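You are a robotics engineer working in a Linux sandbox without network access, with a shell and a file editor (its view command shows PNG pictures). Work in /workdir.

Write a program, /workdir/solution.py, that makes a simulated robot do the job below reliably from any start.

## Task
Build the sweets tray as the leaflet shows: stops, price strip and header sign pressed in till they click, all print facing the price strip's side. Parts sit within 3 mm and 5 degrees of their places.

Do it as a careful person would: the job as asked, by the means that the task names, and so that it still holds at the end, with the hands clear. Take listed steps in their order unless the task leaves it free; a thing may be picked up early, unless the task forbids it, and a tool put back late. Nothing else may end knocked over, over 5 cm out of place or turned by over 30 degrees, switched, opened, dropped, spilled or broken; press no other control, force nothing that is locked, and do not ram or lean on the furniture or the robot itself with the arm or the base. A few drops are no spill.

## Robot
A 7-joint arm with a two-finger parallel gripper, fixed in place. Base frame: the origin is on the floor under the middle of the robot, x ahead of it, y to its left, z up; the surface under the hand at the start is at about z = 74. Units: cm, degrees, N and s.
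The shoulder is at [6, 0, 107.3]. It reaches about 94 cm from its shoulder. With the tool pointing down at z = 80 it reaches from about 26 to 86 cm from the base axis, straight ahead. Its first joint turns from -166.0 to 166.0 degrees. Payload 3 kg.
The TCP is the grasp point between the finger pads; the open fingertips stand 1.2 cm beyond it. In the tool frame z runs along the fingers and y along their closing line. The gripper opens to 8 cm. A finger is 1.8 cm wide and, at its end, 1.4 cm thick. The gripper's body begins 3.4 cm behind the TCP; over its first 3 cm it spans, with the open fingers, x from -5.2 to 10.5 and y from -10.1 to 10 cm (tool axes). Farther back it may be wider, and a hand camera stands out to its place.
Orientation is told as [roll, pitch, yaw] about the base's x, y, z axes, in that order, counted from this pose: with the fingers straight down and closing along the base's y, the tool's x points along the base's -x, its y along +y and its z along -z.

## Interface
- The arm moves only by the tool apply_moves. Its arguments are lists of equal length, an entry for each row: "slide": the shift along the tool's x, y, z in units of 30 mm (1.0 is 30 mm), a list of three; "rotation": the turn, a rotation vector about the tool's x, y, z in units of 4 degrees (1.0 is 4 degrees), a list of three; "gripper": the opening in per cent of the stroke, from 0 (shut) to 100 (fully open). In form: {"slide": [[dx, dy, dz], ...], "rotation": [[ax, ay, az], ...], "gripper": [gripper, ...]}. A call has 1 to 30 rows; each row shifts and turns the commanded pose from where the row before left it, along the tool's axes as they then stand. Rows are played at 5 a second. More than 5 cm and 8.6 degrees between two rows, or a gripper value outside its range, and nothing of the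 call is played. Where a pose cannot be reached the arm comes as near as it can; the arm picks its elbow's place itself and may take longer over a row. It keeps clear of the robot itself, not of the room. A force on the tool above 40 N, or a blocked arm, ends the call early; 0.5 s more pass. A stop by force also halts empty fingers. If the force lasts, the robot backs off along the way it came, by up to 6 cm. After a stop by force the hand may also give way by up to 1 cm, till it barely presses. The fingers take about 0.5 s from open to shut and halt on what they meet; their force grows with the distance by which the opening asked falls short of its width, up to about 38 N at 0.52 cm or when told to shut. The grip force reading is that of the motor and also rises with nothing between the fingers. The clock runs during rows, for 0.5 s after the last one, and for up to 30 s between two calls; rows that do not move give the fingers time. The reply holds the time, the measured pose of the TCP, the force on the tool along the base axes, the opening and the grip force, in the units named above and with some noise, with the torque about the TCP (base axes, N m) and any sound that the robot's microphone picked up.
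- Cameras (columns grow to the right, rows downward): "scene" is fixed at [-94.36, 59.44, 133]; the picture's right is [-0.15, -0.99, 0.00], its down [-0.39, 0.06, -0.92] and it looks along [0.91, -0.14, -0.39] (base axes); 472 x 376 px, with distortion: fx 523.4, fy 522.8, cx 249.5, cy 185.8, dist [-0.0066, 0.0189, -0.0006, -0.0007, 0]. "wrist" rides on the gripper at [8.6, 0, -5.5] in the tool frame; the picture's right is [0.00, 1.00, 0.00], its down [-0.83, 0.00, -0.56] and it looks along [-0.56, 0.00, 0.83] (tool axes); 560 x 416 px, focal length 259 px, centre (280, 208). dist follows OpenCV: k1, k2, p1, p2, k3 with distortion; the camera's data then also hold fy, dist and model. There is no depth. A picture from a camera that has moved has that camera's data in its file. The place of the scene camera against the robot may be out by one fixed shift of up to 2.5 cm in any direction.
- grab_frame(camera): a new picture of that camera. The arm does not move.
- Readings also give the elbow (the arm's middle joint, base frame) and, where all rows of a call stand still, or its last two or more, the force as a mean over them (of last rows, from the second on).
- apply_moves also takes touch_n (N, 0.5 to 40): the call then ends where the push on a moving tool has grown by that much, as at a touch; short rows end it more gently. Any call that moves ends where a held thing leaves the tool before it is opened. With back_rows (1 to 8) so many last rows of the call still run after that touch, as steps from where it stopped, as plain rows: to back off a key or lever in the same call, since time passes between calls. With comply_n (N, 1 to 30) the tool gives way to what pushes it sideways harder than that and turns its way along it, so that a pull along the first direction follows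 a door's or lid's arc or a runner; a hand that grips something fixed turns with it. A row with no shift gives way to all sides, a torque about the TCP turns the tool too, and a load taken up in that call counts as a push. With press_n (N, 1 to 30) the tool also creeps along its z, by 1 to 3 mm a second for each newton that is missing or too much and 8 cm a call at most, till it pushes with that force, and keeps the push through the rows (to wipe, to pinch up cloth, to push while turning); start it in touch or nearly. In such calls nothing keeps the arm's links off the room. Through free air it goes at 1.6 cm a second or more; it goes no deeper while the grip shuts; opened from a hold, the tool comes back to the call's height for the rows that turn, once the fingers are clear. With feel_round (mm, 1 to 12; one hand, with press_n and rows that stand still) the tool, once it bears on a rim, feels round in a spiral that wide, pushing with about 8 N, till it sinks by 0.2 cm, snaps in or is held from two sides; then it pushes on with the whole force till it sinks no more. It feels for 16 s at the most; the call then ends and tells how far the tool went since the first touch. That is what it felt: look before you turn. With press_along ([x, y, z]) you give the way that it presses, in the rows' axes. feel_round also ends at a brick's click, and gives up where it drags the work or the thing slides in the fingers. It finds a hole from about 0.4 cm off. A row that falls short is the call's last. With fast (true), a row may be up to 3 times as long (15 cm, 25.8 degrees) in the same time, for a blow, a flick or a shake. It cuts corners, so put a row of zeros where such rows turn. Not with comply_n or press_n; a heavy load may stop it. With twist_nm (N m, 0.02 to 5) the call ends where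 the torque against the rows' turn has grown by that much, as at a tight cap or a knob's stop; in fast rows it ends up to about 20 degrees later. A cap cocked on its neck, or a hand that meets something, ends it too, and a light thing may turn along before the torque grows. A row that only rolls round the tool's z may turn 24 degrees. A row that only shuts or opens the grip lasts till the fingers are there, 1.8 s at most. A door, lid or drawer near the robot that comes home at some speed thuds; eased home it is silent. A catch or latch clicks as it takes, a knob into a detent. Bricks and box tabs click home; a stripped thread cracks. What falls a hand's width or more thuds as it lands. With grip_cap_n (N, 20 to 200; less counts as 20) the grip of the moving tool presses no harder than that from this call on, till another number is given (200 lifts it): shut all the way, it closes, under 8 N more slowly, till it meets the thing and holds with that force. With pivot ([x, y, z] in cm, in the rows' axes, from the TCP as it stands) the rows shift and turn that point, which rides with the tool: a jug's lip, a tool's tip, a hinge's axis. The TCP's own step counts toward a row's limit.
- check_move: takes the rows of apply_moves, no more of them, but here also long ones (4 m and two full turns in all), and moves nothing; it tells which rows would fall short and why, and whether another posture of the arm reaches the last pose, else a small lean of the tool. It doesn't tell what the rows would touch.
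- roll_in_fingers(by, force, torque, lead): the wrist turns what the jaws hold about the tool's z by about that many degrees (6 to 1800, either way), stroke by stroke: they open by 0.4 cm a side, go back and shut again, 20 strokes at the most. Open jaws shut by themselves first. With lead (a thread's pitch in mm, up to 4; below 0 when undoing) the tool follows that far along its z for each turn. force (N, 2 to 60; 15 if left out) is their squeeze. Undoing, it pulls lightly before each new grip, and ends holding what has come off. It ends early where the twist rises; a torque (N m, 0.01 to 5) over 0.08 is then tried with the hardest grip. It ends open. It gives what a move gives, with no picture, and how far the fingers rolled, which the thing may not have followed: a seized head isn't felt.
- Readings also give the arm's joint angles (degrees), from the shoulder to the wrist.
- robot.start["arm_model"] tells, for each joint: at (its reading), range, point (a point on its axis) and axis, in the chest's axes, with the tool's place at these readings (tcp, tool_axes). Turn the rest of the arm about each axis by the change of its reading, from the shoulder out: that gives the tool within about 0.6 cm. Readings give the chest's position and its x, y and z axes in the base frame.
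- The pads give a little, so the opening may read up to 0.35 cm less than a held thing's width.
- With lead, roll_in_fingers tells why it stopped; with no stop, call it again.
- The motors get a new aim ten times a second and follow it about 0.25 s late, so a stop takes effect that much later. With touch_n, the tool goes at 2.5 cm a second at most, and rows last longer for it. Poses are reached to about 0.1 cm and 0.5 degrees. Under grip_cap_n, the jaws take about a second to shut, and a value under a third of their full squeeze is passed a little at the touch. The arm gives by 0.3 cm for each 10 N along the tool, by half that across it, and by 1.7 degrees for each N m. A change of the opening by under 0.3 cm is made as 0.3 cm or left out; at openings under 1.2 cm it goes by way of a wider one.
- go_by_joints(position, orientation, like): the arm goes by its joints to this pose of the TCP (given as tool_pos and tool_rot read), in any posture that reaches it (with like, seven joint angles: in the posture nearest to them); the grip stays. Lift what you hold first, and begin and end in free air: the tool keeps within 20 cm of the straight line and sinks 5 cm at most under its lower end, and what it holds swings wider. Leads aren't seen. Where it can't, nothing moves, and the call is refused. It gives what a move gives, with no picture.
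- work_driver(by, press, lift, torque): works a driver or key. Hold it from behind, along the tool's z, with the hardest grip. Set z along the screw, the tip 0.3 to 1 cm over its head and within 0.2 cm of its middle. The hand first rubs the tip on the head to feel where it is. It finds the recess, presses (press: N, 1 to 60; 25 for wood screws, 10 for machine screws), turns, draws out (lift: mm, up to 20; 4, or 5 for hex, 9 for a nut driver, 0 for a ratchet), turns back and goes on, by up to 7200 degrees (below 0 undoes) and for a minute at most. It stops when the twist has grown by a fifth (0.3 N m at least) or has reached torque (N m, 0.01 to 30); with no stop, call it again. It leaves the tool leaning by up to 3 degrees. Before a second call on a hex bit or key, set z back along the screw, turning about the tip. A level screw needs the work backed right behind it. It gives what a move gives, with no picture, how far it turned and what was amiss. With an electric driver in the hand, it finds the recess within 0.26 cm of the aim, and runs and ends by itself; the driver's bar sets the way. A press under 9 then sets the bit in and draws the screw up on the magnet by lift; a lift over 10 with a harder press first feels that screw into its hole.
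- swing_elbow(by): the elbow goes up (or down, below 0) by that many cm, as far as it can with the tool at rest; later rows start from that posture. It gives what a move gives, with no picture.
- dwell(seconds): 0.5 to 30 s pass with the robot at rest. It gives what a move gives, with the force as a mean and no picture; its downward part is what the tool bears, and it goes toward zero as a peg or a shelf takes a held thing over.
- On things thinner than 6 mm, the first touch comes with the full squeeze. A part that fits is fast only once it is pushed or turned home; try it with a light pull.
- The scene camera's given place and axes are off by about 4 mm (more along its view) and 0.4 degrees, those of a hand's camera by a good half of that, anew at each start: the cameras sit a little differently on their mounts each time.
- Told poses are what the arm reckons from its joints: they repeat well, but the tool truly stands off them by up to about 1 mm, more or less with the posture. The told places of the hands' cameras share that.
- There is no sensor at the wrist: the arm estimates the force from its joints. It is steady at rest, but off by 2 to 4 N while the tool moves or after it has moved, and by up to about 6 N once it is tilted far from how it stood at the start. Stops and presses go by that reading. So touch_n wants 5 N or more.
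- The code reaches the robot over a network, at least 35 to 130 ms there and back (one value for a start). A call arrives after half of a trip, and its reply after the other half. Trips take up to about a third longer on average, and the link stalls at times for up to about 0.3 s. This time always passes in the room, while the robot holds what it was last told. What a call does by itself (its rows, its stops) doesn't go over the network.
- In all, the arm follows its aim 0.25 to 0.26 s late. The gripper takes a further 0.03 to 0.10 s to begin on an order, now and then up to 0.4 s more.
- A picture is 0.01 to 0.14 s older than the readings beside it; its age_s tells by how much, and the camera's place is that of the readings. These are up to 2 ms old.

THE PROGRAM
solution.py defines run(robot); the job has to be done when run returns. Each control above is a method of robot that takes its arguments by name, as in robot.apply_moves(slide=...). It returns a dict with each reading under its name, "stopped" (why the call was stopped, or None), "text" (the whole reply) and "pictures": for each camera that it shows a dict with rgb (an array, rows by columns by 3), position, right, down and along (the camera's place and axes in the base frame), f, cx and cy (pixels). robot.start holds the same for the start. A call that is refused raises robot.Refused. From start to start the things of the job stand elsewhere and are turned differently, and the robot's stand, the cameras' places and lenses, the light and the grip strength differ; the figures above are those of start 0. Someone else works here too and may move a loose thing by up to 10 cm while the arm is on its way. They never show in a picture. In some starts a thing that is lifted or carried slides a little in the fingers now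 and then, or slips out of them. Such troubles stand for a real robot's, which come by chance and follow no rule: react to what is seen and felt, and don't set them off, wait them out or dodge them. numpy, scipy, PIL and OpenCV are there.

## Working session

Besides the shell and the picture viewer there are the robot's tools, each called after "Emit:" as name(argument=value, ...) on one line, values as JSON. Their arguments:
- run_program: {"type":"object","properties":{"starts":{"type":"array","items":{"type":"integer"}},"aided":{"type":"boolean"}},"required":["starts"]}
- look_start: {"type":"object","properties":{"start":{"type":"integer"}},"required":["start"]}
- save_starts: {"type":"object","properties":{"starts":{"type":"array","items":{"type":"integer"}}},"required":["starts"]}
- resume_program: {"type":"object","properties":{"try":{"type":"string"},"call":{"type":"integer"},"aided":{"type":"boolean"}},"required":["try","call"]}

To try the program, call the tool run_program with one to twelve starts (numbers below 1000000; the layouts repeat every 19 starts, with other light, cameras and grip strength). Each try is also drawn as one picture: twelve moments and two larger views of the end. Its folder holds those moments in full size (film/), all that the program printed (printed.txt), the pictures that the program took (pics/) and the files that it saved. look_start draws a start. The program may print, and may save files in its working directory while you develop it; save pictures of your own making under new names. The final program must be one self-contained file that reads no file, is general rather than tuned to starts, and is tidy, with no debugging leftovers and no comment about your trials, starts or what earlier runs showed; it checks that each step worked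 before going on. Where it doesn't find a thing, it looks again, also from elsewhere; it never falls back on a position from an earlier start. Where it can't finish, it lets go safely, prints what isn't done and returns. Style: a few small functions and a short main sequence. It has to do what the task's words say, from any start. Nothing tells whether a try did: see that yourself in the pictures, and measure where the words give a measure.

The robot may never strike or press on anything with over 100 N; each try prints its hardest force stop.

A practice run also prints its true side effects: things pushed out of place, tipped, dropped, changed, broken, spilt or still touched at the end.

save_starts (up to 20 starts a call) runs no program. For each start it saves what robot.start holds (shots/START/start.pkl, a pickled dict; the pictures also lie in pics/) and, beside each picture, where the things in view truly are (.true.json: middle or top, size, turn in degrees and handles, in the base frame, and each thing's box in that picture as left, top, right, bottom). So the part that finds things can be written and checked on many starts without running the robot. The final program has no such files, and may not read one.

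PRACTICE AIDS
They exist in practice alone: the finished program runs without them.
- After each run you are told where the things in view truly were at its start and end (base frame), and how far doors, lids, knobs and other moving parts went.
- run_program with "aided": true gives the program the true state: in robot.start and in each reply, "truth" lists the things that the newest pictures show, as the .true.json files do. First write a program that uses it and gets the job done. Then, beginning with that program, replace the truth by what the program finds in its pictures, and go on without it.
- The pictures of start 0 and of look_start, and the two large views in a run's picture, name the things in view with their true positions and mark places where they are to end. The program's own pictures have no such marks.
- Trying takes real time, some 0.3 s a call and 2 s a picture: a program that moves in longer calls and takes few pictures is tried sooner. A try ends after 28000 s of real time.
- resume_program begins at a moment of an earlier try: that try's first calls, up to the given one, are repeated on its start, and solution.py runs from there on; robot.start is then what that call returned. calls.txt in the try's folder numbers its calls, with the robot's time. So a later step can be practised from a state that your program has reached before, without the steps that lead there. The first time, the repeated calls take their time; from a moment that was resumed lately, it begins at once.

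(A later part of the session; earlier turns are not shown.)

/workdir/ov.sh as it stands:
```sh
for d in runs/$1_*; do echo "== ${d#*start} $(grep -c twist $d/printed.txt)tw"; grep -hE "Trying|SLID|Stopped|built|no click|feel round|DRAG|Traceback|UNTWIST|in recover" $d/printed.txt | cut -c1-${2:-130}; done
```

Emit:
run_program(starts=[3072,3011,3034,3051,3064,3073,3082,3098,3065,3074,3014,3000], aided=true)

```text
start 3072: the program ran to its end; ended at 1006 s after 543 calls; force stops 0; side effects: none; picture: runs/034_start3072/film.png
truly, at the start (base frame, cm): display tray base middle [54.3, 40.2, 75.5], turned -45.0 degrees; narrow notched rail middle [40.5, 54.6, 74.8], turned -142.0 degrees; wide notched rail middle [45.7, 22.7, 74.8], turned -31.0 degrees; lane divider middle [24.9, 48.6, 77.1], turned 128.0 degrees; lane divider middle [35.4, 58.9, 77.1], turned -50.0 degrees; lane divider middle [30.4, 65.7, 77.1], turned -11.0 degrees; lane divider middle [25.5, 77.0, 77.1], turned 145.0 degrees; spring pusher middle [88.6, 30.5, 76.9], turned 124.0 degrees; price tag middle [57.1, 7.1, 75.8], turned -67.0 degrees; spring pusher middle [74.7, 6.3, 76.9], turned 155.0 degrees; price tag middle [83.4, 13.3, 75.8], turned -178.0 degrees; spring pusher middle [66.9, 19.9, 76.9], turned -130.0 degrees; price tag middle [65.4, 10.4, 75.8], turned 168.0 degrees; front stop middle [12.9, 68.3, 74.5], turned 171.0 degrees; front stop middle [43.2, 68.1, 74.5], turned -90.0 degrees; price strip middle [15.9, 43.9, 74.9], turned -46.0 degrees
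truly, at the end (base frame, cm): display tray base middle [54.3, 40.2, 75.5], turned -45.0 degrees; narrow notched rail middle [58.5, 44.4, 76.6], turned 135.0 degrees; wide notched rail middle [49.9, 35.9, 76.6], turned -45.0 degrees; lane divider middle [57.0, 38.0, 78.9], turned -45.0 degrees; lane divider middle [47.2, 47.9, 78.9], turned 135.0 degrees; lane divider middle [52.2, 43.0, 78.9], turned 135.0 degrees; lane divider middle [62.1, 33.1, 78.9], turned -45.0 degrees; spring pusher middle [59.6, 35.6, 78.7], turned -45.0 degrees; price tag middle [42.6, 38.4, 78.4], turned -45.0 degrees; spring pusher middle [49.6, 45.4, 78.7], turned -45.0 degrees; price tag middle [47.5, 33.4, 78.4], turned -45.0 degrees; spring pusher middle [54.6, 40.5, 78.7], turned -45.0 degrees; price tag middle [52.5, 28.4, 78.4], turned -45.0 degrees; front stop middle [54.2, 30.2, 78.6], turned -45.0 degrees; front stop middle [44.3, 40.1, 78.6], turned -45.0 degrees; front stop middle [49.2, 35.2, 78.6], turned -45.0 degrees

start 3011: the program ran to its end; ended at 907 s after 486 calls; force stops 0; side effects: none; picture: runs/034_start3011/film.png
truly, at the start (base frame, cm): display tray base middle [50.8, 36.6, 75.5], turned -45.0 degrees; narrow notched rail middle [40.8, 25.9, 74.8], turned -47.0 degrees; wide notched rail middle [37.1, 18.7, 74.8], turned -44.0 degrees; lane divider middle [33.7, 51.6, 77.1], turned -37.0 degrees; lane divider middle [38.4, 47.4, 77.1], turned -44.0 degrees; lane divider middle [25.9, 69.7, 77.1], turned -41.0 degrees; lane divider middle [22.5, 52.4, 77.1], turned 104.0 degrees; spring pusher middle [75.4, -8.7, 76.9], turned 104.0 degrees; price tag middle [59.3, 10.4, 75.8], turned 138.0 degrees; spring pusher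 middle [65.3, 16.7, 76.9], turned -42.0 degrees; price tag middle [54.4, 15.0, 75.8], turned -166.0 degrees; spring pusher middle [75.1, 4.8, 76.9], turned -45.0 degrees; price tag middle [62.7, 5.7, 75.8], turned 10.0 degrees; front stop middle [45.0, 59.8, 74.5], turned 132.0 degrees; front stop middle [31.3, 61.9, 74.5], turned 108.0 degrees; front stop middle [18.5, 33.8, 74.5], turned 154.0 degrees
truly, at the end (base frame, cm): display tray base middle [50.8, 36.6, 75.5], turned -45.0 degrees; narrow notched rail middle [55.0, 40.8, 76.6], turned 135.0 degrees; wide notched rail middle [46.4, 32.3, 76.6], turned -45.0 degrees; lane divider middle [48.7, 39.5, 78.9], turned -45.0 degrees; lane divider middle [58.6, 29.5, 78.9], turned 134.0 degrees; lane divider middle [53.6, 34.5, 78.9], turned 134.0 degrees; lane divider middle [43.7, 44.4, 78.9], turned -45.0 degrees; spring pusher middle [51.1, 36.9, 78.7], turned -45.0 degrees; price tag middle [39.1, 34.8, 78.4], turned -45.0 degrees; spring pusher middle [56.1, 32.0, 78.7], turned -45.0 degrees; price tag middle [44.0, 29.9, 78.4], turned -45.0 degrees; spring pusher middle [46.2, 41.9, 78.7], turned -45.0 degrees; price tag middle [48.9, 25.0, 78.4], turned -45.0 degrees; front stop middle [50.6, 26.7, 78.6], turned -45.0 degrees; front stop middle [40.8, 36.6, 78.6], turned -45.0 degrees; front stop middle [45.7, 31.6, 78.6], turned -45.0 degrees

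start 3034: the program ran to its end; ended at 965 s after 533 calls; force stops 0; side effects: none; picture: runs/034_start3034/film.png
truly, at the start (base frame, cm): display tray base middle [54.3, 40.2, 75.5], turned -45.0 degrees; narrow notched rail middle [40.4, 54.6, 74.8], turned -142.0 degrees; wide notched rail middle [45.7, 22.8, 74.8], turned -31.0 degrees; lane divider middle [24.9, 48.6, 77.1], turned 128.0 degrees; lane divider middle [35.3, 58.9, 77.1], turned -50.0 degrees; lane divider middle [30.3, 65.7, 77.1], turned -11.0 degrees; lane divider middle [25.5, 77.0, 77.1], turned 145.0 degrees; spring pusher middle [88.6, 30.6, 76.9], turned 124.0 degrees; price tag middle [57.1, 7.1, 75.8], turned -67.0 degrees; spring pusher middle [74.7, 6.3, 76.9], turned 155.0 degrees; price tag middle [83.4, 13.3, 75.8], turned -178.0 degrees; spring pusher middle [66.9, 19.9, 76.9], turned -130.0 degrees; price tag middle [65.4, 10.4, 75.8], turned 168.0 degrees; front stop middle [12.9, 68.3, 74.5], turned 171.0 degrees; front stop middle [19.5, 60.8, 74.5], turned 61.0 degrees; front stop middle [43.2, 68.2, 74.5], turned -90.0 degrees
truly, at the end (base frame, cm): display tray base middle [54.3, 40.2, 75.5], turned -45.0 degrees; narrow notched rail middle [58.5, 44.4, 76.6], turned 135.0 degrees; wide notched rail middle [49.9, 35.9, 76.6], turned -45.0 degrees; lane divider middle [62.1, 33.1, 78.9], turned -45.0 degrees; lane divider middle [52.1, 43.1, 78.9], turned -45.0 degrees; lane divider middle [47.2, 48.0, 78.9], turned 135.0 degrees; lane divider middle [57.1, 38.1, 78.9], turned -45.0 degrees; spring pusher middle [59.6, 35.6, 78.7], turned -45.0 degrees; price tag middle [42.6, 38.4, 78.4], turned -45.0 degrees; spring pusher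 middle [49.7, 45.5, 78.7], turned -45.0 degrees; price tag middle [47.5, 33.5, 78.4], turned -45.0 degrees; spring pusher middle [54.5, 40.5, 78.7], turned -45.0 degrees; price tag middle [52.5, 28.5, 78.4], turned -45.0 degrees; front stop middle [54.2, 30.3, 78.6], turned -45.0 degrees; front stop middle [44.3, 40.1, 78.6], turned -45.0 degrees; front stop middle [49.2, 35.2, 78.6], turned -45.0 degrees

start 3051: the program ran to its end; ended at 1393 s after 727 calls; force stops 0; side effects: none; picture: runs/034_start3051/film.png
truly, at the start (base frame, cm): display tray base middle [54.3, 47.2, 75.5], turned -45.0 degrees; narrow notched rail middle [43.7, 36.6, 74.8], turned -45.0 degrees; wide notched rail middle [44.3, 28.8, 74.8], turned -47.0 degrees; lane divider middle [32.0, 57.0, 77.1], turned -51.0 degrees; lane divider middle [19.5, 60.3, 77.1], turned -14.0 degrees; lane divider middle [30.3, 69.5, 77.1], turned -37.0 degrees; lane divider middle [30.5, 79.3, 77.1], turned 151.0 degrees; spring pusher middle [63.1, 29.5, 76.9], turned -43.0 degrees; price tag middle [64.6, 11.6, 75.8], turned -42.0 degrees; spring pusher middle [74.2, 26.9, 76.9], turned 144.0 degrees; price tag middle [91.6, 23.8, 75.8], turned -103.0 degrees; spring pusher middle [74.5, 16.5, 76.9], turned -48.0 degrees; price tag middle [82.6, 8.6, 75.8], turned 48.0 degrees; front stop middle [46.4, 69.5, 74.5], turned 154.0 degrees; front stop middle [40.9, 75.2, 74.5], turned 95.0 degrees; front stop middle [32.4, 48.5, 74.5], turned -153.0 degrees
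truly, at the end (base frame, cm): display tray base middle [54.3, 47.1, 75.5], turned -45.0 degrees; narrow notched rail middle [58.5, 51.3, 76.6], turned -45.0 degrees; wide notched rail middle [50.0, 42.8, 76.6], turned -45.0 degrees; lane divider middle [47.2, 54.8, 78.9], turned 135.0 degrees; lane divider middle [57.2, 45.0, 78.9], turned -45.0 degrees; lane divider middle [52.1, 49.9, 78.9], turned -45.0 degrees; lane divider middle [62.1, 40.0, 78.9], turned -45.0 degrees; spring pusher middle [54.7, 47.5, 78.7], turned -45.0 degrees; price tag middle [42.6, 45.3, 78.4], turned -45.0 degrees; spring pusher middle [49.7, 52.4, 78.7], turned -45.0 degrees; price tag middle [47.6, 40.3, 78.4], turned -45.0 degrees; spring pusher middle [59.6, 42.6, 78.7], turned -45.0 degrees; price tag middle [52.6, 35.4, 78.4], turned -45.0 degrees; front stop middle [44.3, 47.0, 78.6], turned -45.0 degrees; front stop middle [54.3, 37.2, 78.6], turned -45.0 degrees; front stop middle [49.3, 42.1, 78.6], turned -45.0 degrees

start 3064: the program ran to its end; ended at 1190 s after 655 calls; force stops 0; side effects: none; picture: runs/034_start3064/film.png
truly, at the start (base frame, cm): display tray base middle [50.8, 36.6, 75.5], turned -45.0 degrees; narrow notched rail middle [40.5, 26.4, 74.8], turned -41.0 degrees; wide notched rail middle [35.3, 21.3, 74.8], turned -41.0 degrees; lane divider middle [40.6, 52.4, 77.1], turned -63.0 degrees; lane divider middle [35.7, 59.6, 77.1], turned 147.0 degrees; lane divider middle [29.5, 69.5, 77.1], turned 62.0 degrees; lane divider middle [28.8, 42.5, 77.1], turned 106.0 degrees; spring pusher middle [58.9, 17.5, 76.9], turned -46.0 degrees; price tag middle [48.9, 11.7, 75.8], turned -163.0 degrees; spring pusher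 middle [64.7, 9.8, 76.9], turned -34.0 degrees; price tag middle [83.7, 5.9, 75.8], turned 150.0 degrees; spring pusher middle [71.9, -0.3, 76.9], turned -170.0 degrees; price tag middle [85.9, 27.3, 75.8], turned 129.0 degrees; front stop middle [19.9, 67.8, 74.5], turned 13.0 degrees; front stop middle [8.3, 60.8, 74.5], turned 153.0 degrees; price strip middle [12.2, 44.2, 74.9], turned -51.0 degrees
truly, at the end (base frame, cm): display tray base middle [50.8, 36.6, 75.5], turned -45.0 degrees; narrow notched rail middle [55.0, 40.9, 76.6], turned 135.0 degrees; wide notched rail middle [46.4, 32.3, 76.6], turned -45.0 degrees; lane divider middle [58.5, 29.5, 78.9], turned 135.0 degrees; lane divider middle [48.6, 39.5, 78.9], turned -45.0 degrees; lane divider middle [43.6, 44.4, 78.9], turned -45.0 degrees; lane divider middle [53.5, 34.4, 78.9], turned -45.0 degrees; spring pusher middle [51.0, 36.9, 78.7], turned -45.0 degrees; price tag middle [39.0, 34.9, 78.4], turned -45.0 degrees; spring pusher middle [56.0, 32.0, 78.7], turned -45.0 degrees; price tag middle [44.0, 29.9, 78.4], turned -45.0 degrees; spring pusher middle [46.1, 41.9, 78.7], turned -45.0 degrees; price tag middle [49.0, 24.9, 78.4], turned -45.0 degrees; front stop middle [50.7, 26.7, 78.6], turned -45.0 degrees; front stop middle [40.7, 36.5, 78.6], turned 135.0 degrees; front stop middle [45.7, 31.6, 78.6], turned 135.0 degrees

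start 3073: the program ran to its end; ended at 1103 s after 567 calls; force stops 1, the hardest at 40 N; side effects: none; picture: runs/034_start3073/film.png
truly, at the start (base frame, cm): display tray base middle [47.2, 40.2, 75.5], turned -45.0 degrees; narrow notched rail middle [36.8, 29.5, 74.8], turned -44.0 degrees; wide notched rail middle [32.6, 24.5, 74.8], turned -41.0 degrees; lane divider middle [30.8, 52.7, 77.1], turned 129.0 degrees; lane divider middle [38.1, 63.1, 77.1], turned 42.0 degrees; lane divider middle [26.6, 60.2, 77.1], turned 123.0 degrees; lane divider middle [9.3, 71.9, 77.1], turned -10.0 degrees; spring pusher middle [49.1, 13.6, 76.9], turned -28.0 degrees; price tag middle [62.5, 28.5, 75.8], turned 18.0 degrees; spring pusher middle [62.6, 14.5, 76.9], turned 139.0 degrees; price tag middle [59.8, 2.1, 75.8], turned -17.0 degrees; spring pusher middle [75.5, 5.2, 76.9], turned 27.0 degrees; price tag middle [62.3, -4.8, 75.8], turned -149.0 degrees; front stop middle [28.1, 83.0, 74.5], turned 69.0 degrees; front stop middle [21.8, 68.0, 74.5], turned -10.0 degrees; front stop middle [19.0, 47.0, 74.5], turned 154.0 degrees
truly, at the end (base frame, cm): display tray base middle [47.2, 40.2, 75.5], turned -45.0 degrees; narrow notched rail middle [51.4, 44.4, 76.6], turned -45.0 degrees; wide notched rail middle [42.9, 35.9, 76.6], turned -45.0 degrees; lane divider middle [54.9, 33.1, 78.9], turned -45.0 degrees; lane divider middle [45.0, 43.0, 78.9], turned -45.0 degrees; lane divider middle [40.1, 47.9, 78.9], turned -45.0 degrees; lane divider middle [50.0, 38.0, 78.9], turned 135.0 degrees; spring pusher middle [52.5, 35.6, 78.7], turned -45.0 degrees; price tag middle [35.5, 38.3, 78.4], turned -45.0 degrees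; spring pusher middle [42.5, 45.4, 78.7], turned -45.0 degrees; price tag middle [40.4, 33.4, 78.4], turned -45.0 degrees; spring pusher middle [47.5, 40.5, 78.7], turned -45.0 degrees; price tag middle [45.5, 28.5, 78.4], turned -45.0 degrees; front stop middle [47.1, 30.2, 78.6], turned -45.0 degrees; front stop middle [42.2, 35.2, 78.6], turned -45.0 degrees; front stop middle [37.2, 40.1, 78.6], turned 135.0 degrees

start 3082: the program ran to its end; ended at 1902 s after 853 calls; force stops 0; side effects: none; picture: runs/034_start3082/film.png
truly, at the start (base frame, cm): display tray base middle [60.4, 38.3, 75.5], turned -34.0 degrees; narrow notched rail middle [49.4, 24.7, 74.8], turned -41.0 degrees; wide notched rail middle [48.2, 15.8, 74.8], turned -48.0 degrees; lane divider middle [51.4, 55.7, 77.1], turned -43.0 degrees; lane divider middle [47.9, 61.9, 77.1], turned -63.0 degrees; lane divider middle [34.6, 60.6, 77.1], turned -33.0 degrees; lane divider middle [36.7, 75.5, 77.1], turned -88.0 degrees; spring pusher middle [67.0, 16.2, 76.9], turned -56.0 degrees; price tag middle [87.7, -7.2, 75.8], turned 3.0 degrees; spring pusher middle [76.9, 13.7, 76.9], turned -62.0 degrees; price tag middle [71.8, -3.7, 75.8], turned 48.0 degrees; spring pusher middle [84.5, 7.7, 76.9], turned 135.0 degrees; price tag middle [70.6, 2.8, 75.8], turned -45.0 degrees; front stop middle [36.9, 44.6, 74.5], turned 43.0 degrees; front stop middle [15.2, 64.2, 74.5], turned 60.0 degrees; front stop middle [39.5, 52.6, 74.5], turned 112.0 degrees
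truly, at the end (base frame, cm): display tray base middle [60.6, 38.1, 75.5], turned -34.0 degrees; narrow notched rail middle [63.9, 43.0, 76.6], turned -34.0 degrees; wide notched rail middle [57.1, 33.1, 76.6], turned -34.0 degrees; lane divider middle [63.7, 36.5, 78.9], turned 146.0 degrees; lane divider middle [57.9, 40.4, 78.9], turned 146.0 degrees; lane divider middle [52.1, 44.3, 78.9], turned 146.0 degrees; lane divider middle [69.6, 32.7, 78.9], turned 146.0 degrees; spring pusher middle [60.9, 38.5, 78.7], turned -34.0 degrees; price tag middle [87.7, -7.2, 75.8], turned 3.0 degrees; spring pusher middle [66.7, 34.6, 78.7], turned -34.0 degrees; price tag middle [71.8, -3.7, 75.8], turned 48.0 degrees; spring pusher middle [55.0, 42.4, 78.7], turned -34.0 degrees; price tag middle [70.6, 2.8, 75.8], turned -45.0 degrees; front stop middle [62.4, 28.3, 78.6], turned 146.0 degrees; front stop middle [50.8, 36.1, 78.6], turned -34.0 degrees; front stop middle [56.6, 32.2, 78.6], turned -34.0 degrees

start 3098: the program ran to its end; ended at 1062 s after 563 calls; force stops 0; side effects: none; picture: runs/034_start3098/film.png
truly, at the start (base frame, cm): display tray base middle [47.2, 47.3, 75.5], turned -45.0 degrees; narrow notched rail middle [36.6, 36.6, 74.8], turned -45.0 degrees; wide notched rail middle [40.5, 24.1, 74.8], turned -47.0 degrees; lane divider middle [40.7, 71.3, 77.1], turned 34.0 degrees; lane divider middle [6.0, 55.8, 77.1], turned 46.0 degrees; lane divider middle [25.8, 73.2, 77.1], turned -50.0 degrees; lane divider middle [7.8, 77.7, 77.1], turned -16.0 degrees; spring pusher middle [56.2, 27.6, 76.9], turned -56.0 degrees; price tag middle [58.8, 6.6, 75.8], turned -150.0 degrees; spring pusher middle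 [62.8, 19.4, 76.9], turned 103.0 degrees; price tag middle [67.3, 42.8, 75.8], turned -13.0 degrees; spring pusher middle [78.4, 7.2, 76.9], turned 40.0 degrees; price tag middle [78.1, 22.9, 75.8], turned -40.0 degrees; front stop middle [24.0, 55.1, 74.5], turned 70.0 degrees; front stop middle [32.0, 84.1, 74.5], turned 165.0 degrees; front stop middle [35.3, 67.0, 74.5], turned -52.0 degrees
truly, at the end (base frame, cm): display tray base middle [47.2, 47.3, 75.5], turned -45.0 degrees; narrow notched rail middle [51.4, 51.5, 76.6], turned -45.0 degrees; wide notched rail middle [42.9, 43.0, 76.6], turned -45.0 degrees; lane divider middle [40.0, 55.0, 78.9], turned -45.0 degrees; lane divider middle [50.0, 45.1, 78.9], turned -45.0 degrees; lane divider middle [54.9, 40.2, 78.9], turned 135.0 degrees; lane divider middle [45.0, 50.0, 78.9], turned -45.0 degrees; spring pusher middle [42.5, 52.5, 78.7], turned -45.0 degrees; price tag middle [35.5, 45.5, 78.4], turned -45.0 degrees; spring pusher middle [52.4, 42.6, 78.7], turned -45.0 degrees; price tag middle [40.4, 40.5, 78.4], turned -45.0 degrees; spring pusher middle [47.5, 47.6, 78.7], turned -45.0 degrees; price tag middle [45.4, 35.5, 78.4], turned -45.0 degrees; front stop middle [37.2, 47.2, 78.6], turned -45.0 degrees; front stop middle [47.1, 37.3, 78.6], turned -45.0 degrees; front stop middle [42.2, 42.3, 78.6], turned -45.0 degrees

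start 3065: the program ran to its end; ended at 1009 s after 562 calls; force stops 1, the hardest at 40 N; side effects: none; picture: runs/034_start3065/film.png
truly, at the start (base frame, cm): display tray base middle [50.8, 43.7, 75.5], turned -45.0 degrees; narrow notched rail middle [40.1, 33.0, 74.8], turned -48.0 degrees; wide notched rail middle [35.0, 29.8, 74.8], turned -42.0 degrees; lane divider middle [39.5, 62.7, 77.1], turned -74.0 degrees; lane divider middle [20.1, 57.2, 77.1], turned 40.0 degrees; lane divider middle [26.6, 84.8, 77.1], turned -161.0 degrees; lane divider middle [33.0, 75.8, 77.1], turned -54.0 degrees; spring pusher middle [78.9, 13.9, 76.9], turned -60.0 degrees; price tag middle [62.1, 28.1, 75.8], turned -94.0 degrees; spring pusher middle [66.9, 16.2, 76.9], turned -69.0 degrees; price tag middle [75.3, -3.0, 75.8], turned -107.0 degrees; spring pusher middle [51.3, 12.1, 76.9], turned -156.0 degrees; price tag middle [68.3, 33.5, 75.8], turned -146.0 degrees; front stop middle [33.7, 52.5, 74.5], turned -39.0 degrees; front stop middle [13.7, 67.5, 74.5], turned -72.0 degrees; front stop middle [27.9, 58.6, 74.5], turned 152.0 degrees
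truly, at the end (base frame, cm): display tray base middle [50.8, 43.7, 75.5], turned -45.0 degrees; narrow notched rail middle [55.0, 47.9, 76.6], turned -45.0 degrees; wide notched rail middle [46.5, 39.3, 76.6], turned -45.0 degrees; lane divider middle [48.7, 46.5, 78.9], turned 135.0 degrees; lane divider middle [43.7, 51.5, 78.9], turned -45.0 degrees; lane divider middle [58.5, 36.5, 78.9], turned -45.0 degrees; lane divider middle [53.6, 41.5, 78.9], turned -45.0 degrees; spring pusher middle [46.1, 48.9, 78.7], turned -45.0 degrees; price tag middle [39.1, 41.9, 78.4], turned -45.0 degrees; spring pusher middle [56.1, 39.1, 78.7], turned -45.0 degrees; price tag middle [44.0, 36.9, 78.4], turned -45.0 degrees; spring pusher middle [51.1, 44.0, 78.7], turned -45.0 degrees; price tag middle [49.0, 31.9, 78.4], turned -45.0 degrees; front stop middle [50.7, 33.7, 78.6], turned 135.0 degrees; front stop middle [45.8, 38.6, 78.6], turned -45.0 degrees; front stop middle [40.8, 43.6, 78.6], turned -45.0 degrees

start 3074: the program ran to its end; ended at 1577 s after 744 calls; force stops 0; side effects: none; picture: runs/034_start3074/film.png
truly, at the start (base frame, cm): display tray base middle [70.2, -12.9, 75.5], turned 180.0 degrees; narrow notched rail middle [52.7, -4.3, 74.8], turned -90.0 degrees; wide notched rail middle [45.1, -8.2, 74.8], turned -85.0 degrees; lane divider middle [75.8, 9.4, 77.1], turned -12.0 degrees; lane divider middle [57.4, 18.5, 77.1], turned 20.0 degrees; lane divider middle [87.3, 29.9, 77.1], turned 170.0 degrees; lane divider middle [76.7, 25.1, 77.1], turned 126.0 degrees; spring pusher middle [61.4, -29.1, 76.9], turned 96.0 degrees; price tag middle [56.0, -51.6, 75.8], turned 114.0 degrees; spring pusher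 middle [59.5, -36.9, 76.9], turned 82.0 degrees; price tag middle [45.7, -29.3, 75.8], turned -105.0 degrees; spring pusher middle [68.6, -47.8, 76.9], turned 93.0 degrees; price tag middle [55.1, -45.1, 75.8], turned 115.0 degrees; front stop middle [68.0, 16.3, 74.5], turned 176.0 degrees; front stop middle [63.7, 30.1, 74.5], turned -132.0 degrees; front stop middle [66.1, 4.7, 74.5], turned 157.0 degrees
truly, at the end (base frame, cm): display tray base middle [70.2, -12.9, 75.5], turned 180.0 degrees; narrow notched rail middle [70.2, -18.9, 76.6], turned 0.0 degrees; wide notched rail middle [70.3, -6.7, 76.6], turned -180.0 degrees; lane divider middle [66.8, -13.4, 78.9], turned 180.0 degrees; lane divider middle [73.7, -13.4, 78.9], turned 180.0 degrees; lane divider middle [59.7, -13.4, 78.9], turned 180.0 degrees; lane divider middle [80.8, -13.3, 78.9], turned 180.0 degrees; spring pusher middle [63.2, -13.4, 78.7], turned 180.0 degrees; price tag middle [56.0, -51.6, 75.8], turned 114.0 degrees; spring pusher middle [77.3, -13.4, 78.7], turned 180.0 degrees; spring pusher middle [70.2, -13.4, 78.7], turned 180.0 degrees; price tag middle [55.1, -45.1, 75.8], turned 115.0 degrees; front stop middle [63.3, -5.7, 78.6], turned -1.0 degrees; front stop middle [77.3, -5.7, 78.6], turned 0.0 degrees; front stop middle [70.3, -5.7, 78.6], turned -1.0 degrees; price strip middle [70.2, -3.3, 76.7], turned 180.0 degrees

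start 3014: the program ran to its end; ended at 1120 s after 627 calls; force stops 0; side effects: none; picture: runs/034_start3014/film.png
truly, at the start (base frame, cm): display tray base middle [71.8, -10.0, 75.5], turned -90.0 degrees; narrow notched rail middle [56.8, -10.0, 74.8], turned -90.0 degrees; wide notched rail middle [50.7, -9.5, 74.8], turned -94.0 degrees; lane divider middle [56.9, 23.2, 77.1], turned -4.0 degrees; lane divider middle [76.3, 10.8, 77.1], turned -94.0 degrees; lane divider middle [48.6, 13.8, 77.1], turned -174.0 degrees; lane divider middle [75.7, 30.7, 77.1], turned 122.0 degrees; spring pusher middle [64.0, -36.6, 76.9], turned -90.0 degrees; price tag middle [75.4, -30.6, 75.8], turned -106.0 degrees; spring pusher middle [67.2, -51.2, 76.9], turned 94.0 degrees; price tag middle [64.8, -28.2, 75.8], turned -18.0 degrees; spring pusher middle [53.1, -50.0, 76.9], turned -144.0 degrees; price tag middle [50.6, -27.2, 75.8], turned 98.0 degrees; front stop middle [68.4, 41.1, 74.5], turned -101.0 degrees; front stop middle [79.6, 18.7, 74.5], turned -77.0 degrees; front stop middle [65.9, 19.9, 74.5], turned 103.0 degrees
truly, at the end (base frame, cm): display tray base middle [71.8, -10.0, 75.5], turned -90.0 degrees; narrow notched rail middle [77.7, -10.0, 76.6], turned -90.0 degrees; wide notched rail middle [65.7, -10.0, 76.6], turned -90.0 degrees; lane divider middle [72.2, 0.5, 78.9], turned -90.0 degrees; lane divider middle [72.2, -13.5, 78.9], turned 90.0 degrees; lane divider middle [72.2, -20.5, 78.9], turned 90.0 degrees; lane divider middle [72.2, -6.5, 78.9], turned -90.0 degrees; spring pusher middle [72.3, -17.0, 78.7], turned -90.0 degrees; price tag middle [62.3, -3.0, 78.4], turned -90.0 degrees; spring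 pusher middle [72.2, -3.0, 78.7], turned -90.0 degrees; price tag middle [62.2, -10.0, 78.4], turned -90.0 degrees; spring pusher middle [72.2, -9.9, 78.7], turned -90.0 degrees; price tag middle [62.2, -17.0, 78.4], turned -90.0 degrees; front stop middle [64.7, -3.0, 78.6], turned -90.0 degrees; front stop middle [64.7, -10.0, 78.6], turned 90.0 degrees; front stop middle [64.7, -17.0, 78.6], turned -90.0 degrees

start 3000: the program ran to its end; ended at 1083 s after 568 calls; force stops 1, the hardest at 40 N; side effects: none; picture: runs/034_start3000/film.png
truly, at the start (base frame, cm): display tray base middle [50.8, 43.7, 75.5], turned -45.0 degrees; narrow notched rail middle [40.2, 33.1, 74.8], turned -45.0 degrees; wide notched rail middle [43.4, 21.6, 74.8], turned -39.0 degrees; lane divider middle [37.8, 75.7, 77.1], turned 47.0 degrees; lane divider middle [25.7, 56.5, 77.1], turned -44.0 degrees; lane divider middle [25.3, 62.7, 77.1], turned -44.0 degrees; lane divider middle [26.4, 71.7, 77.1], turned -54.0 degrees; spring pusher middle [63.6, 25.9, 76.9], turned -48.0 degrees; price tag middle [77.3, 0.6, 75.8], turned -156.0 degrees; spring pusher middle [65.0, 18.4, 76.9], turned -45.0 degrees; price tag middle [69.1, 5.1, 75.8], turned -56.0 degrees; spring pusher middle [81.5, 13.5, 76.9], turned -120.0 degrees; price tag middle [56.0, 10.0, 75.8], turned -95.0 degrees; front stop middle [10.6, 50.7, 74.5], turned 102.0 degrees; front stop middle [15.1, 63.8, 74.5], turned 137.0 degrees; front stop middle [17.6, 79.6, 74.5], turned -58.0 degrees
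truly, at the end (base frame, cm): display tray base middle [50.8, 43.7, 75.5], turned -45.0 degrees; narrow notched rail middle [54.9, 48.0, 76.6], turned -45.0 degrees; wide notched rail middle [46.4, 39.5, 76.6], turned -45.0 degrees; lane divider middle [58.5, 36.7, 78.9], turned 135.0 degrees; lane divider middle [48.6, 46.6, 78.9], turned 135.0 degrees; lane divider middle [43.5, 51.5, 78.9], turned 135.0 degrees; lane divider middle [53.5, 41.6, 78.9], turned 135.0 degrees; spring pusher middle [46.0, 49.0, 78.7], turned -45.0 degrees; price tag middle [39.0, 41.9, 78.4], turned -45.0 degrees; spring pusher middle [56.0, 39.2, 78.7], turned -45.0 degrees; price tag middle [43.9, 37.0, 78.4], turned -45.0 degrees; spring pusher middle [51.0, 44.1, 78.7], turned -45.0 degrees; price tag middle [48.9, 32.1, 78.4], turned -45.0 degrees; front stop middle [50.7, 33.8, 78.6], turned -45.0 degrees; front stop middle [45.7, 38.7, 78.6], turned -45.0 degrees; front stop middle [40.7, 43.7, 78.6], turned -45.0 degrees
```

```bash
cd /workdir && sh ov.sh 034 200 | head -80; echo; cat runs/034_start3082/printed.txt | cut -c1-220 | tail -80
```

```text
== 3000 4tw
Trying again: the arm was stopped on its way (stopped in row 11: the held thing left the tool; the commanded pose is now the measured one).
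The tray is built.
== 3011 3tw
The tray is built.
== 3014 6tw
Trying again: the arm was stopped on its way (stopped in row 12: the held thing left the tool; the commanded pose is now the measured one).
Trying again: the arm was stopped on its way (stopped in row 7: the held thing left the tool; the commanded pose is now the measured one).
The tray is built.
== 3034 11tw
The tray is built.
== 3051 7tw
[  231 p34]   in hand [-0.02  0.04  0.62  0.56 -1.68 -0.28] [0.76 0.58 0.66 0.53] ('SLID', array([1.1 , 0.92, 0.89, 0.8 ])) w 0.53 err [0.1 0.  0.1] tilt 2/4
[  330 p45]   feel round [2.4, 0.9, 7.5] []
Trying again: the stop is not where it was.
Trying again: the arm was stopped on its way (stopped in row 13: the held thing left the tool; the commanded pose is now the measured one).
[ 1089 p132]   feel round [-0.2, -0.1, 2.4] ['stopped in row 4: it sank and bears again, or is held from two sides; the commanded pose is now the measured one']
The tray is built.
== 3064 17tw
[  200 p29]   in hand [-0.03  0.03  0.62  0.1  -0.48 -0.01] [0.62 0.57 0.57 0.41] ('SLID', array([1.05, 0.91, 0.86, 0.76])) w 0.53 err [0. 0. 0.] tilt 1/0
Trying again: the arm was stopped on its way (stopped in row 26: the held thing left the tool; the commanded pose is now the measured one).
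[ 1065 p133]   in hand [-0.08  0.    0.23  0.   16.85  0.  ] [0.89 0.98 0.68 0.56] ('SLID', array([1.12, 0.96, 0.97, 0.93])) w 4.51 err [0.5 0.  0. ] tilt 17/0
[ 1120 p141]   in hand [ 0.04  0.06  0.32  0.06 -0.28 -0.07] [0.64 0.85 0.57 0.34] ('SLID', array([0.95, 0.87, 0.71, 0.68])) w 4.53 err [-0.1  0.   0. ] tilt 0/0
The tray is built.
== 3065 6tw
[  584 p83] DRAG stop [ 33.9  52.4  74.5 -39.3   0.    1.   -0.1] [ 61.88  58.47  76.14  -0.     0.   -89.87] [-0.3  -0.85  1.67] [-4.33  2.5   0.  ]
The tray is built.
== 3072 9tw
Trying again: the arm was stopped on its way (stopped in row 20: the held thing left the tool; the commanded pose is now the measured one).
[  900 p116]   in hand [ 0.02 -0.    0.41 -0.14 -0.04  0.1 ] [0.52 0.77 0.33 0.3 ] ('SLID', array([1.19, 0.96, 0.92, 0.88])) w 4.52 err [0.  0.1 0. ] tilt 0/1
The tray is built.
== 3073 8tw
Trying again: the pusher is not where it was.
[  675 p92] DRAG stop [28.3 83.1 74.5 69.  -0.   1.  -0.1] [74.52 86.93 76.73 32.    0.25 90.44] [0.88 0.67 2.26] [-4.33 -2.5   0.  ]
[  727 p97] DRAG stop [24.2 80.8 74.5 69.2 -0.   1.  -0.1] [76.92 83.17 76.52 16.    0.11 90.4 ] [0.64 0.19 2.03] [-0. -5.  0.]
The tray is built.
== 3074 5tw
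[  556 p77]   in hand [-0.09 -0.04  0.22  0.03  3.71  0.06] [0.79 0.94 0.66 0.47] ('SLID', array([0.95, 0.93, 0.89, 0.76])) w 4.9 err [ 0.1 -0.1  0. ] tilt 4/3
Trying again: the arm was stopped on its way (stopped in row 12: the held thing left the tool; the commanded pose is now the measured one).
Trying again: no way to bring the green tag to its seat.
Trying again: no way to bring the green tag to its seat.
Trying again: no way to bring the green tag to its seat.
Trying again: no way to bring the green tag to its seat.
Trying again: no way to bring the green tag to its seat.
Trying again: no way to bring the green tag to its seat.
Trying again: no way to bring the green tag to its seat.
Trying again: no way to bring the green tag to its seat.
Trying again: no way to bring the green tag to its seat.
Trying again: no way to bring the green tag to its seat.
[ 1577 p196] Traceback (most recent call last):
Stopped: the work does not get any further. Not set in: ['yellow tag', 'green tag', 'blue tag', 'header']. Not clicked: [].
== 3082 16tw
Trying again: the stop is not where it was.
Trying again: the strip stands too high.
Trying again: no way to bring the strip to its seat.
Trying again: no way to bring the strip to its seat.
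Trying again: no way to bring the strip to its seat.
Trying again: no way to bring the strip to its seat.
Trying again: no way to bring the strip to its seat.
Trying again: no way to bring the strip to its seat.
Trying again: no way to bring the strip to its seat.
Trying again: no way to bring the strip to its seat.
[ 1902 p218] Traceback (most recent call last):
Stopped: the work does not get any further. Not set in: ['strip', 'yellow tag', 'green tag', 'blue tag', 'header']. Not clicked: [].
== 3098 5tw
The tray is built.

[ 1797 p204] travel [31. 56. 90. -0.  0. 80.] top 15.8 end 0.0
[ 1804 p204]   twist 30.6 [0.8, 18.6, 30.6, 125.2, -14.8, 39.4, -69.8]
[ 1804 p205] travel [ 31.  56.  90.  -0.   0. 170.] top 15.7 end 0.0
[ 1811 p206]   detect strip 11 [2.78 0.9  0.88]
[ 1811 p206]   found strip [ 55.3  30.1  76.7 -33.6   0.   -0.   -1. ] None 
[ 1811 p206] travel [ 35.  65.  96.  -0.   0. 170.] top 22.0 end 0.0
[ 1825 p207] travel [35. 65. 96. -0.  0. 80.] top 22.0 end 0.0
[ 1829 p208] travel [35. 65. 96. -0.  0.  0.] top 22.0 end 0.0
[ 1833 p209] travel [ 35.  65.  96.  -0.   0. -80.] top 22.0 end 0.0
[ 1839 p210]   check wide rail [-0.03 -0.01  0.06  0.02 -0.01  0.25] [2.73 0.91 0.82] [2.28 0.9  0.38]
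[ 1839 p210]   check narrow rail [ 0.01 -0.01  0.01  0.   -0.    0.42] [2.52 0.81 0.71] [2.52 0.82 0.71]
[ 1839 p210]   check pusher [-0.01  0.    0.02  0.01  0.   -0.13] [2.64 0.82 0.82] [2.08 0.68 0.48]
[ 1839 p210]   check pusher [-0.    0.01  0.05  0.02  0.01 -0.18] [2.7  0.89 0.82] [2.11 0.71 0.47]
[ 1839 p210]   check pusher [ 0.    0.02  0.08  0.01 -0.01 -0.27] [2.74 0.89 0.85] [2.01 0.65 0.45]
[ 1839 p210]   check divider [ 0.01 -0.01  0.    0.   -0.01 -0.26] [2.8  0.98 0.82] [2.8  0.98 0.82]
[ 1839 p210]   check divider [ 0.02  0.01  0.06 -0.   -0.03 -0.31] [2.68 0.96 0.78] [2.68 0.96 0.78]
[ 1839 p210]   check divider [ 0.   -0.03  0.08 -0.   -0.05 -0.26] [2.64 0.88 0.81] [2.64 0.88 0.81]
[ 1839 p210]   check divider [-0.01  0.1   0.07 -0.   -0.01 -0.23] [2.59 0.82 0.77] [2.61 0.83 0.78]
[ 1839 p210]   check stop [-0.03 -0.02  0.05  0.04 -0.    0.52] [2.67 0.94 0.73] [2.67 0.94 0.73]
[ 1839 p210]   check stop [-0.03  0.    0.06  0.02  0.    0.09] [2.7  0.94 0.75] [2.7  0.95 0.75]
[ 1839 p210]   check stop [-0.07  0.01  0.07  0.    0.    0.14] [2.73 0.91 0.82] [2.73 0.91 0.82]
[ 1839 p210] LOST strip
[ 1839 p210] TROUBLE  []
Trying again: no way to bring the strip to its seat.
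[ 1839 p210] travel [ 31.  56. 102.  -0.   0. -80.] top 28.0 end 0.0
[ 1863 p211] travel [ 31.  56. 102.  -0.   0.   0.] top 28.0 end 0.0
[ 1867 p212] travel [ 31.  56. 102.  -0.   0.  80.] top 28.0 end 0.0
[ 1871 p213] travel [ 31.  56. 102.  -0.   0. 170.] top 28.0 end 0.0
[ 1874 p214]   detect strip 11 [2.81 0.94 0.87]
[ 1874 p214]   found strip [ 55.3  30.1  76.7 -33.7   0.   -0.   -1. ] None 
[ 1874 p214] LOST strip
[ 1874 p214] travel [ 31.  56.  90.  -0.   0. 170.] top 28.0 end 0.0
[ 1884 p215] travel [31. 56. 90. -0.  0. 80.] top 15.7 end 0.0
[ 1891 p216] travel [31. 56. 90. -0.  0.  0.] top 15.7 end 0.0
[ 1896 p217] travel [ 31.  56.  90.  -0.   0. -80.] top 15.7 end 0.0
[ 1902 p218]   detect strip 11 [2.81 0.91 0.89]
[ 1902 p218]   found strip [ 55.3  30.1  76.7 -33.6   0.   -0.   -1. ] None 
[ 1902 p218] LOST strip
[ 1902 p218] TROUBLE  []
Trying again: no way to bring the strip to its seat.
[ 1902 p218] Traceback (most recent call last):
  File "solution.py", line 1848, in run
    build(bench)
    ~~~~~^^^^^^^
  File "solution.py", line 1841, in build
    raise Trouble("the work does not get any further")
<run_path>.Trouble: the work does not get any further

Stopped: the work does not get any further. Not set in: ['strip', 'yellow tag', 'green tag', 'blue tag', 'header']. Not clicked: [].
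[ 1902 p218] real time 2315 cpu 537
                                                                                                   
                                                                                                   
                                                                                                   
                                                                                                   
                                                                                                   
                                                                                                   
                                                                                                   
                                                                                                   
                                                                                                   
                                                                                                   
                                                                                                   
                                                                                                   
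                                                                                                   
                                                                                                   
                                                                                                   
                                                                                                   
                                                                                                   
                                                                                                   
                                                                                                   
                                                                                                   
                                                                                                   
                                                                                                   
                                                                                                   
                                                                                                   
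                                                                                                   
                                                                                                   
                                                                                                   
                                                                                                   
                                                                                                   
                                                                                                   
```

```bash
cd /workdir && cat runs/034_start3074/printed.txt | cut -c1-220 | tail -70; wc -l src/*.py
```

```text
[ 1504 p188]   check pusher [-0.03  0.04  0.05 -0.02  0.01 -0.19] [2.69 0.83 0.85] [2.05 0.67 0.43]
[ 1504 p188]   check pusher [-0.    0.04  0.04 -0.01  0.    0.03] [2.7  0.86 0.84] [2.07 0.69 0.45]
[ 1504 p188]   check pusher [ 0.01  0.12  0.04 -0.   -0.    0.12] [2.71 0.86 0.86] [2.09 0.69 0.47]
[ 1504 p188]   check divider [-0.04 -0.    0.02 -0.   -0.01 -0.05] [2.76 0.94 0.83] [2.75 0.93 0.83]
[ 1504 p188]   check divider [ 0.    0.12  0.03 -0.    0.06 -0.32] [2.71 0.97 0.8 ] [2.71 0.97 0.8 ]
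[ 1504 p188]   check divider [-0.03  0.09  0.04  0.    0.01  0.02] [2.46 0.97 0.83] [2.46 0.97 0.83]
[ 1504 p188]   check divider [0.01 0.08 0.02 0.   0.03 0.08] [2.79 0.98 0.82] [2.78 0.97 0.82]
[ 1504 p188]   check stop [0.01 0.06 0.04 0.01 0.   0.03] [2.71 0.96 0.75] [2.73 0.97 0.77]
[ 1504 p188]   check stop [ 0.    0.03  0.05  0.    0.   -0.78] [2.7  0.98 0.72] [2.7  0.98 0.72]
[ 1504 p188]   check stop [ 0.01  0.03  0.03  0.03  0.   -0.32] [2.73 0.98 0.75] [2.73 0.98 0.75]
[ 1504 p188]   check strip [ 0.02  0.01  0.06  0.    0.02 -0.18] [2.83 0.87 0.95] [2.83 0.88 0.95]
[ 1504 p188] LOST green tag
[ 1504 p188] TROUBLE  []
Trying again: no way to bring the green tag to its seat.
[ 1504 p188] travel [ -7.  72. 102.  -0.   0. 170.] top 28.0 end 0.0
[ 1540 p189] travel [ -7.  72. 102.  -0.   0.  80.] top 28.0 end 0.0
[ 1544 p190] travel [ -7.  72. 102.  -0.   0.   0.] top 28.0 end 0.0
[ 1548 p191] travel [ -7.  72. 102.  -0.   0. -80.] top 28.0 end 0.0
[ 1554 p192]   detect green tag 10 [2.34 0.63 0.71]
[ 1554 p192]   found green tag [ 89.2 -10.6  77.2  92.1  -0.   -0.9  -0.5] None err [34.1 34.5  1.4] tilt 119/0
[ 1554 p192] LOST green tag
[ 1554 p192] travel [ -7.  75.  90.  -0.   0. -80.] top 28.0 end 0.0
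[ 1564 p193] travel [-7. 75. 90. -0.  0.  0.] top 16.2 end 0.0
[ 1567 p194] travel [-7. 75. 90. -0.  0. 80.] top 16.2 end 0.0
[ 1572 p195] travel [ -7.  75.  90.  -0.   0. 170.] top 16.2 end 0.0
[ 1577 p196]   detect green tag 10 [2.31 0.66 0.66]
[ 1577 p196]   found green tag [ 89.3 -10.6  77.2  91.6  -0.   -0.9  -0.5] None err [34.2 34.5  1.4] tilt 119/0
[ 1577 p196] LOST green tag
[ 1577 p196] TROUBLE  []
Trying again: no way to bring the green tag to its seat.
[ 1577 p196] Traceback (most recent call last):
  File "solution.py", line 1848, in run
    build(bench)
    ~~~~~^^^^^^^
  File "solution.py", line 1841, in build
    raise Trouble("the work does not get any further")
<run_path>.Trouble: the work does not get any further

Stopped: the work does not get any further. Not set in: ['yellow tag', 'green tag', 'blue tag', 'header']. Not clicked: [].
[ 1577 p196] real time 2093 cpu 459
                                                                                                   
                                                                                                   
                                                                                                   
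                                                                                                   
                                                                                                   
                                                                                                   
                                                                                                   
                                                                                                   
                                                                                                   
                                                                                                   
                                                                                                   
                                                                                                   
                                                                                                   
                                                                                                   
                                                                                                   
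                                                                                                   
                                                                                                   
                                                                                                   
                                                                                                   
                                                                                                   
                                                                                                   
                                                                                                   
                                                                                                   
                                                                                                   
                                                                                                   
                                                                                                   
                                                                                                   
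                                                                                                   
                                                                                                   
                                                                                                   
  254 src/a_geom.py
  175 src/b_view.py
  356 src/b_wfind.py
  190 src/c_arm.py
  234 src/d_plan.py
  266 src/e_bench.py
  380 src/f_skills.py
 1855 total
```

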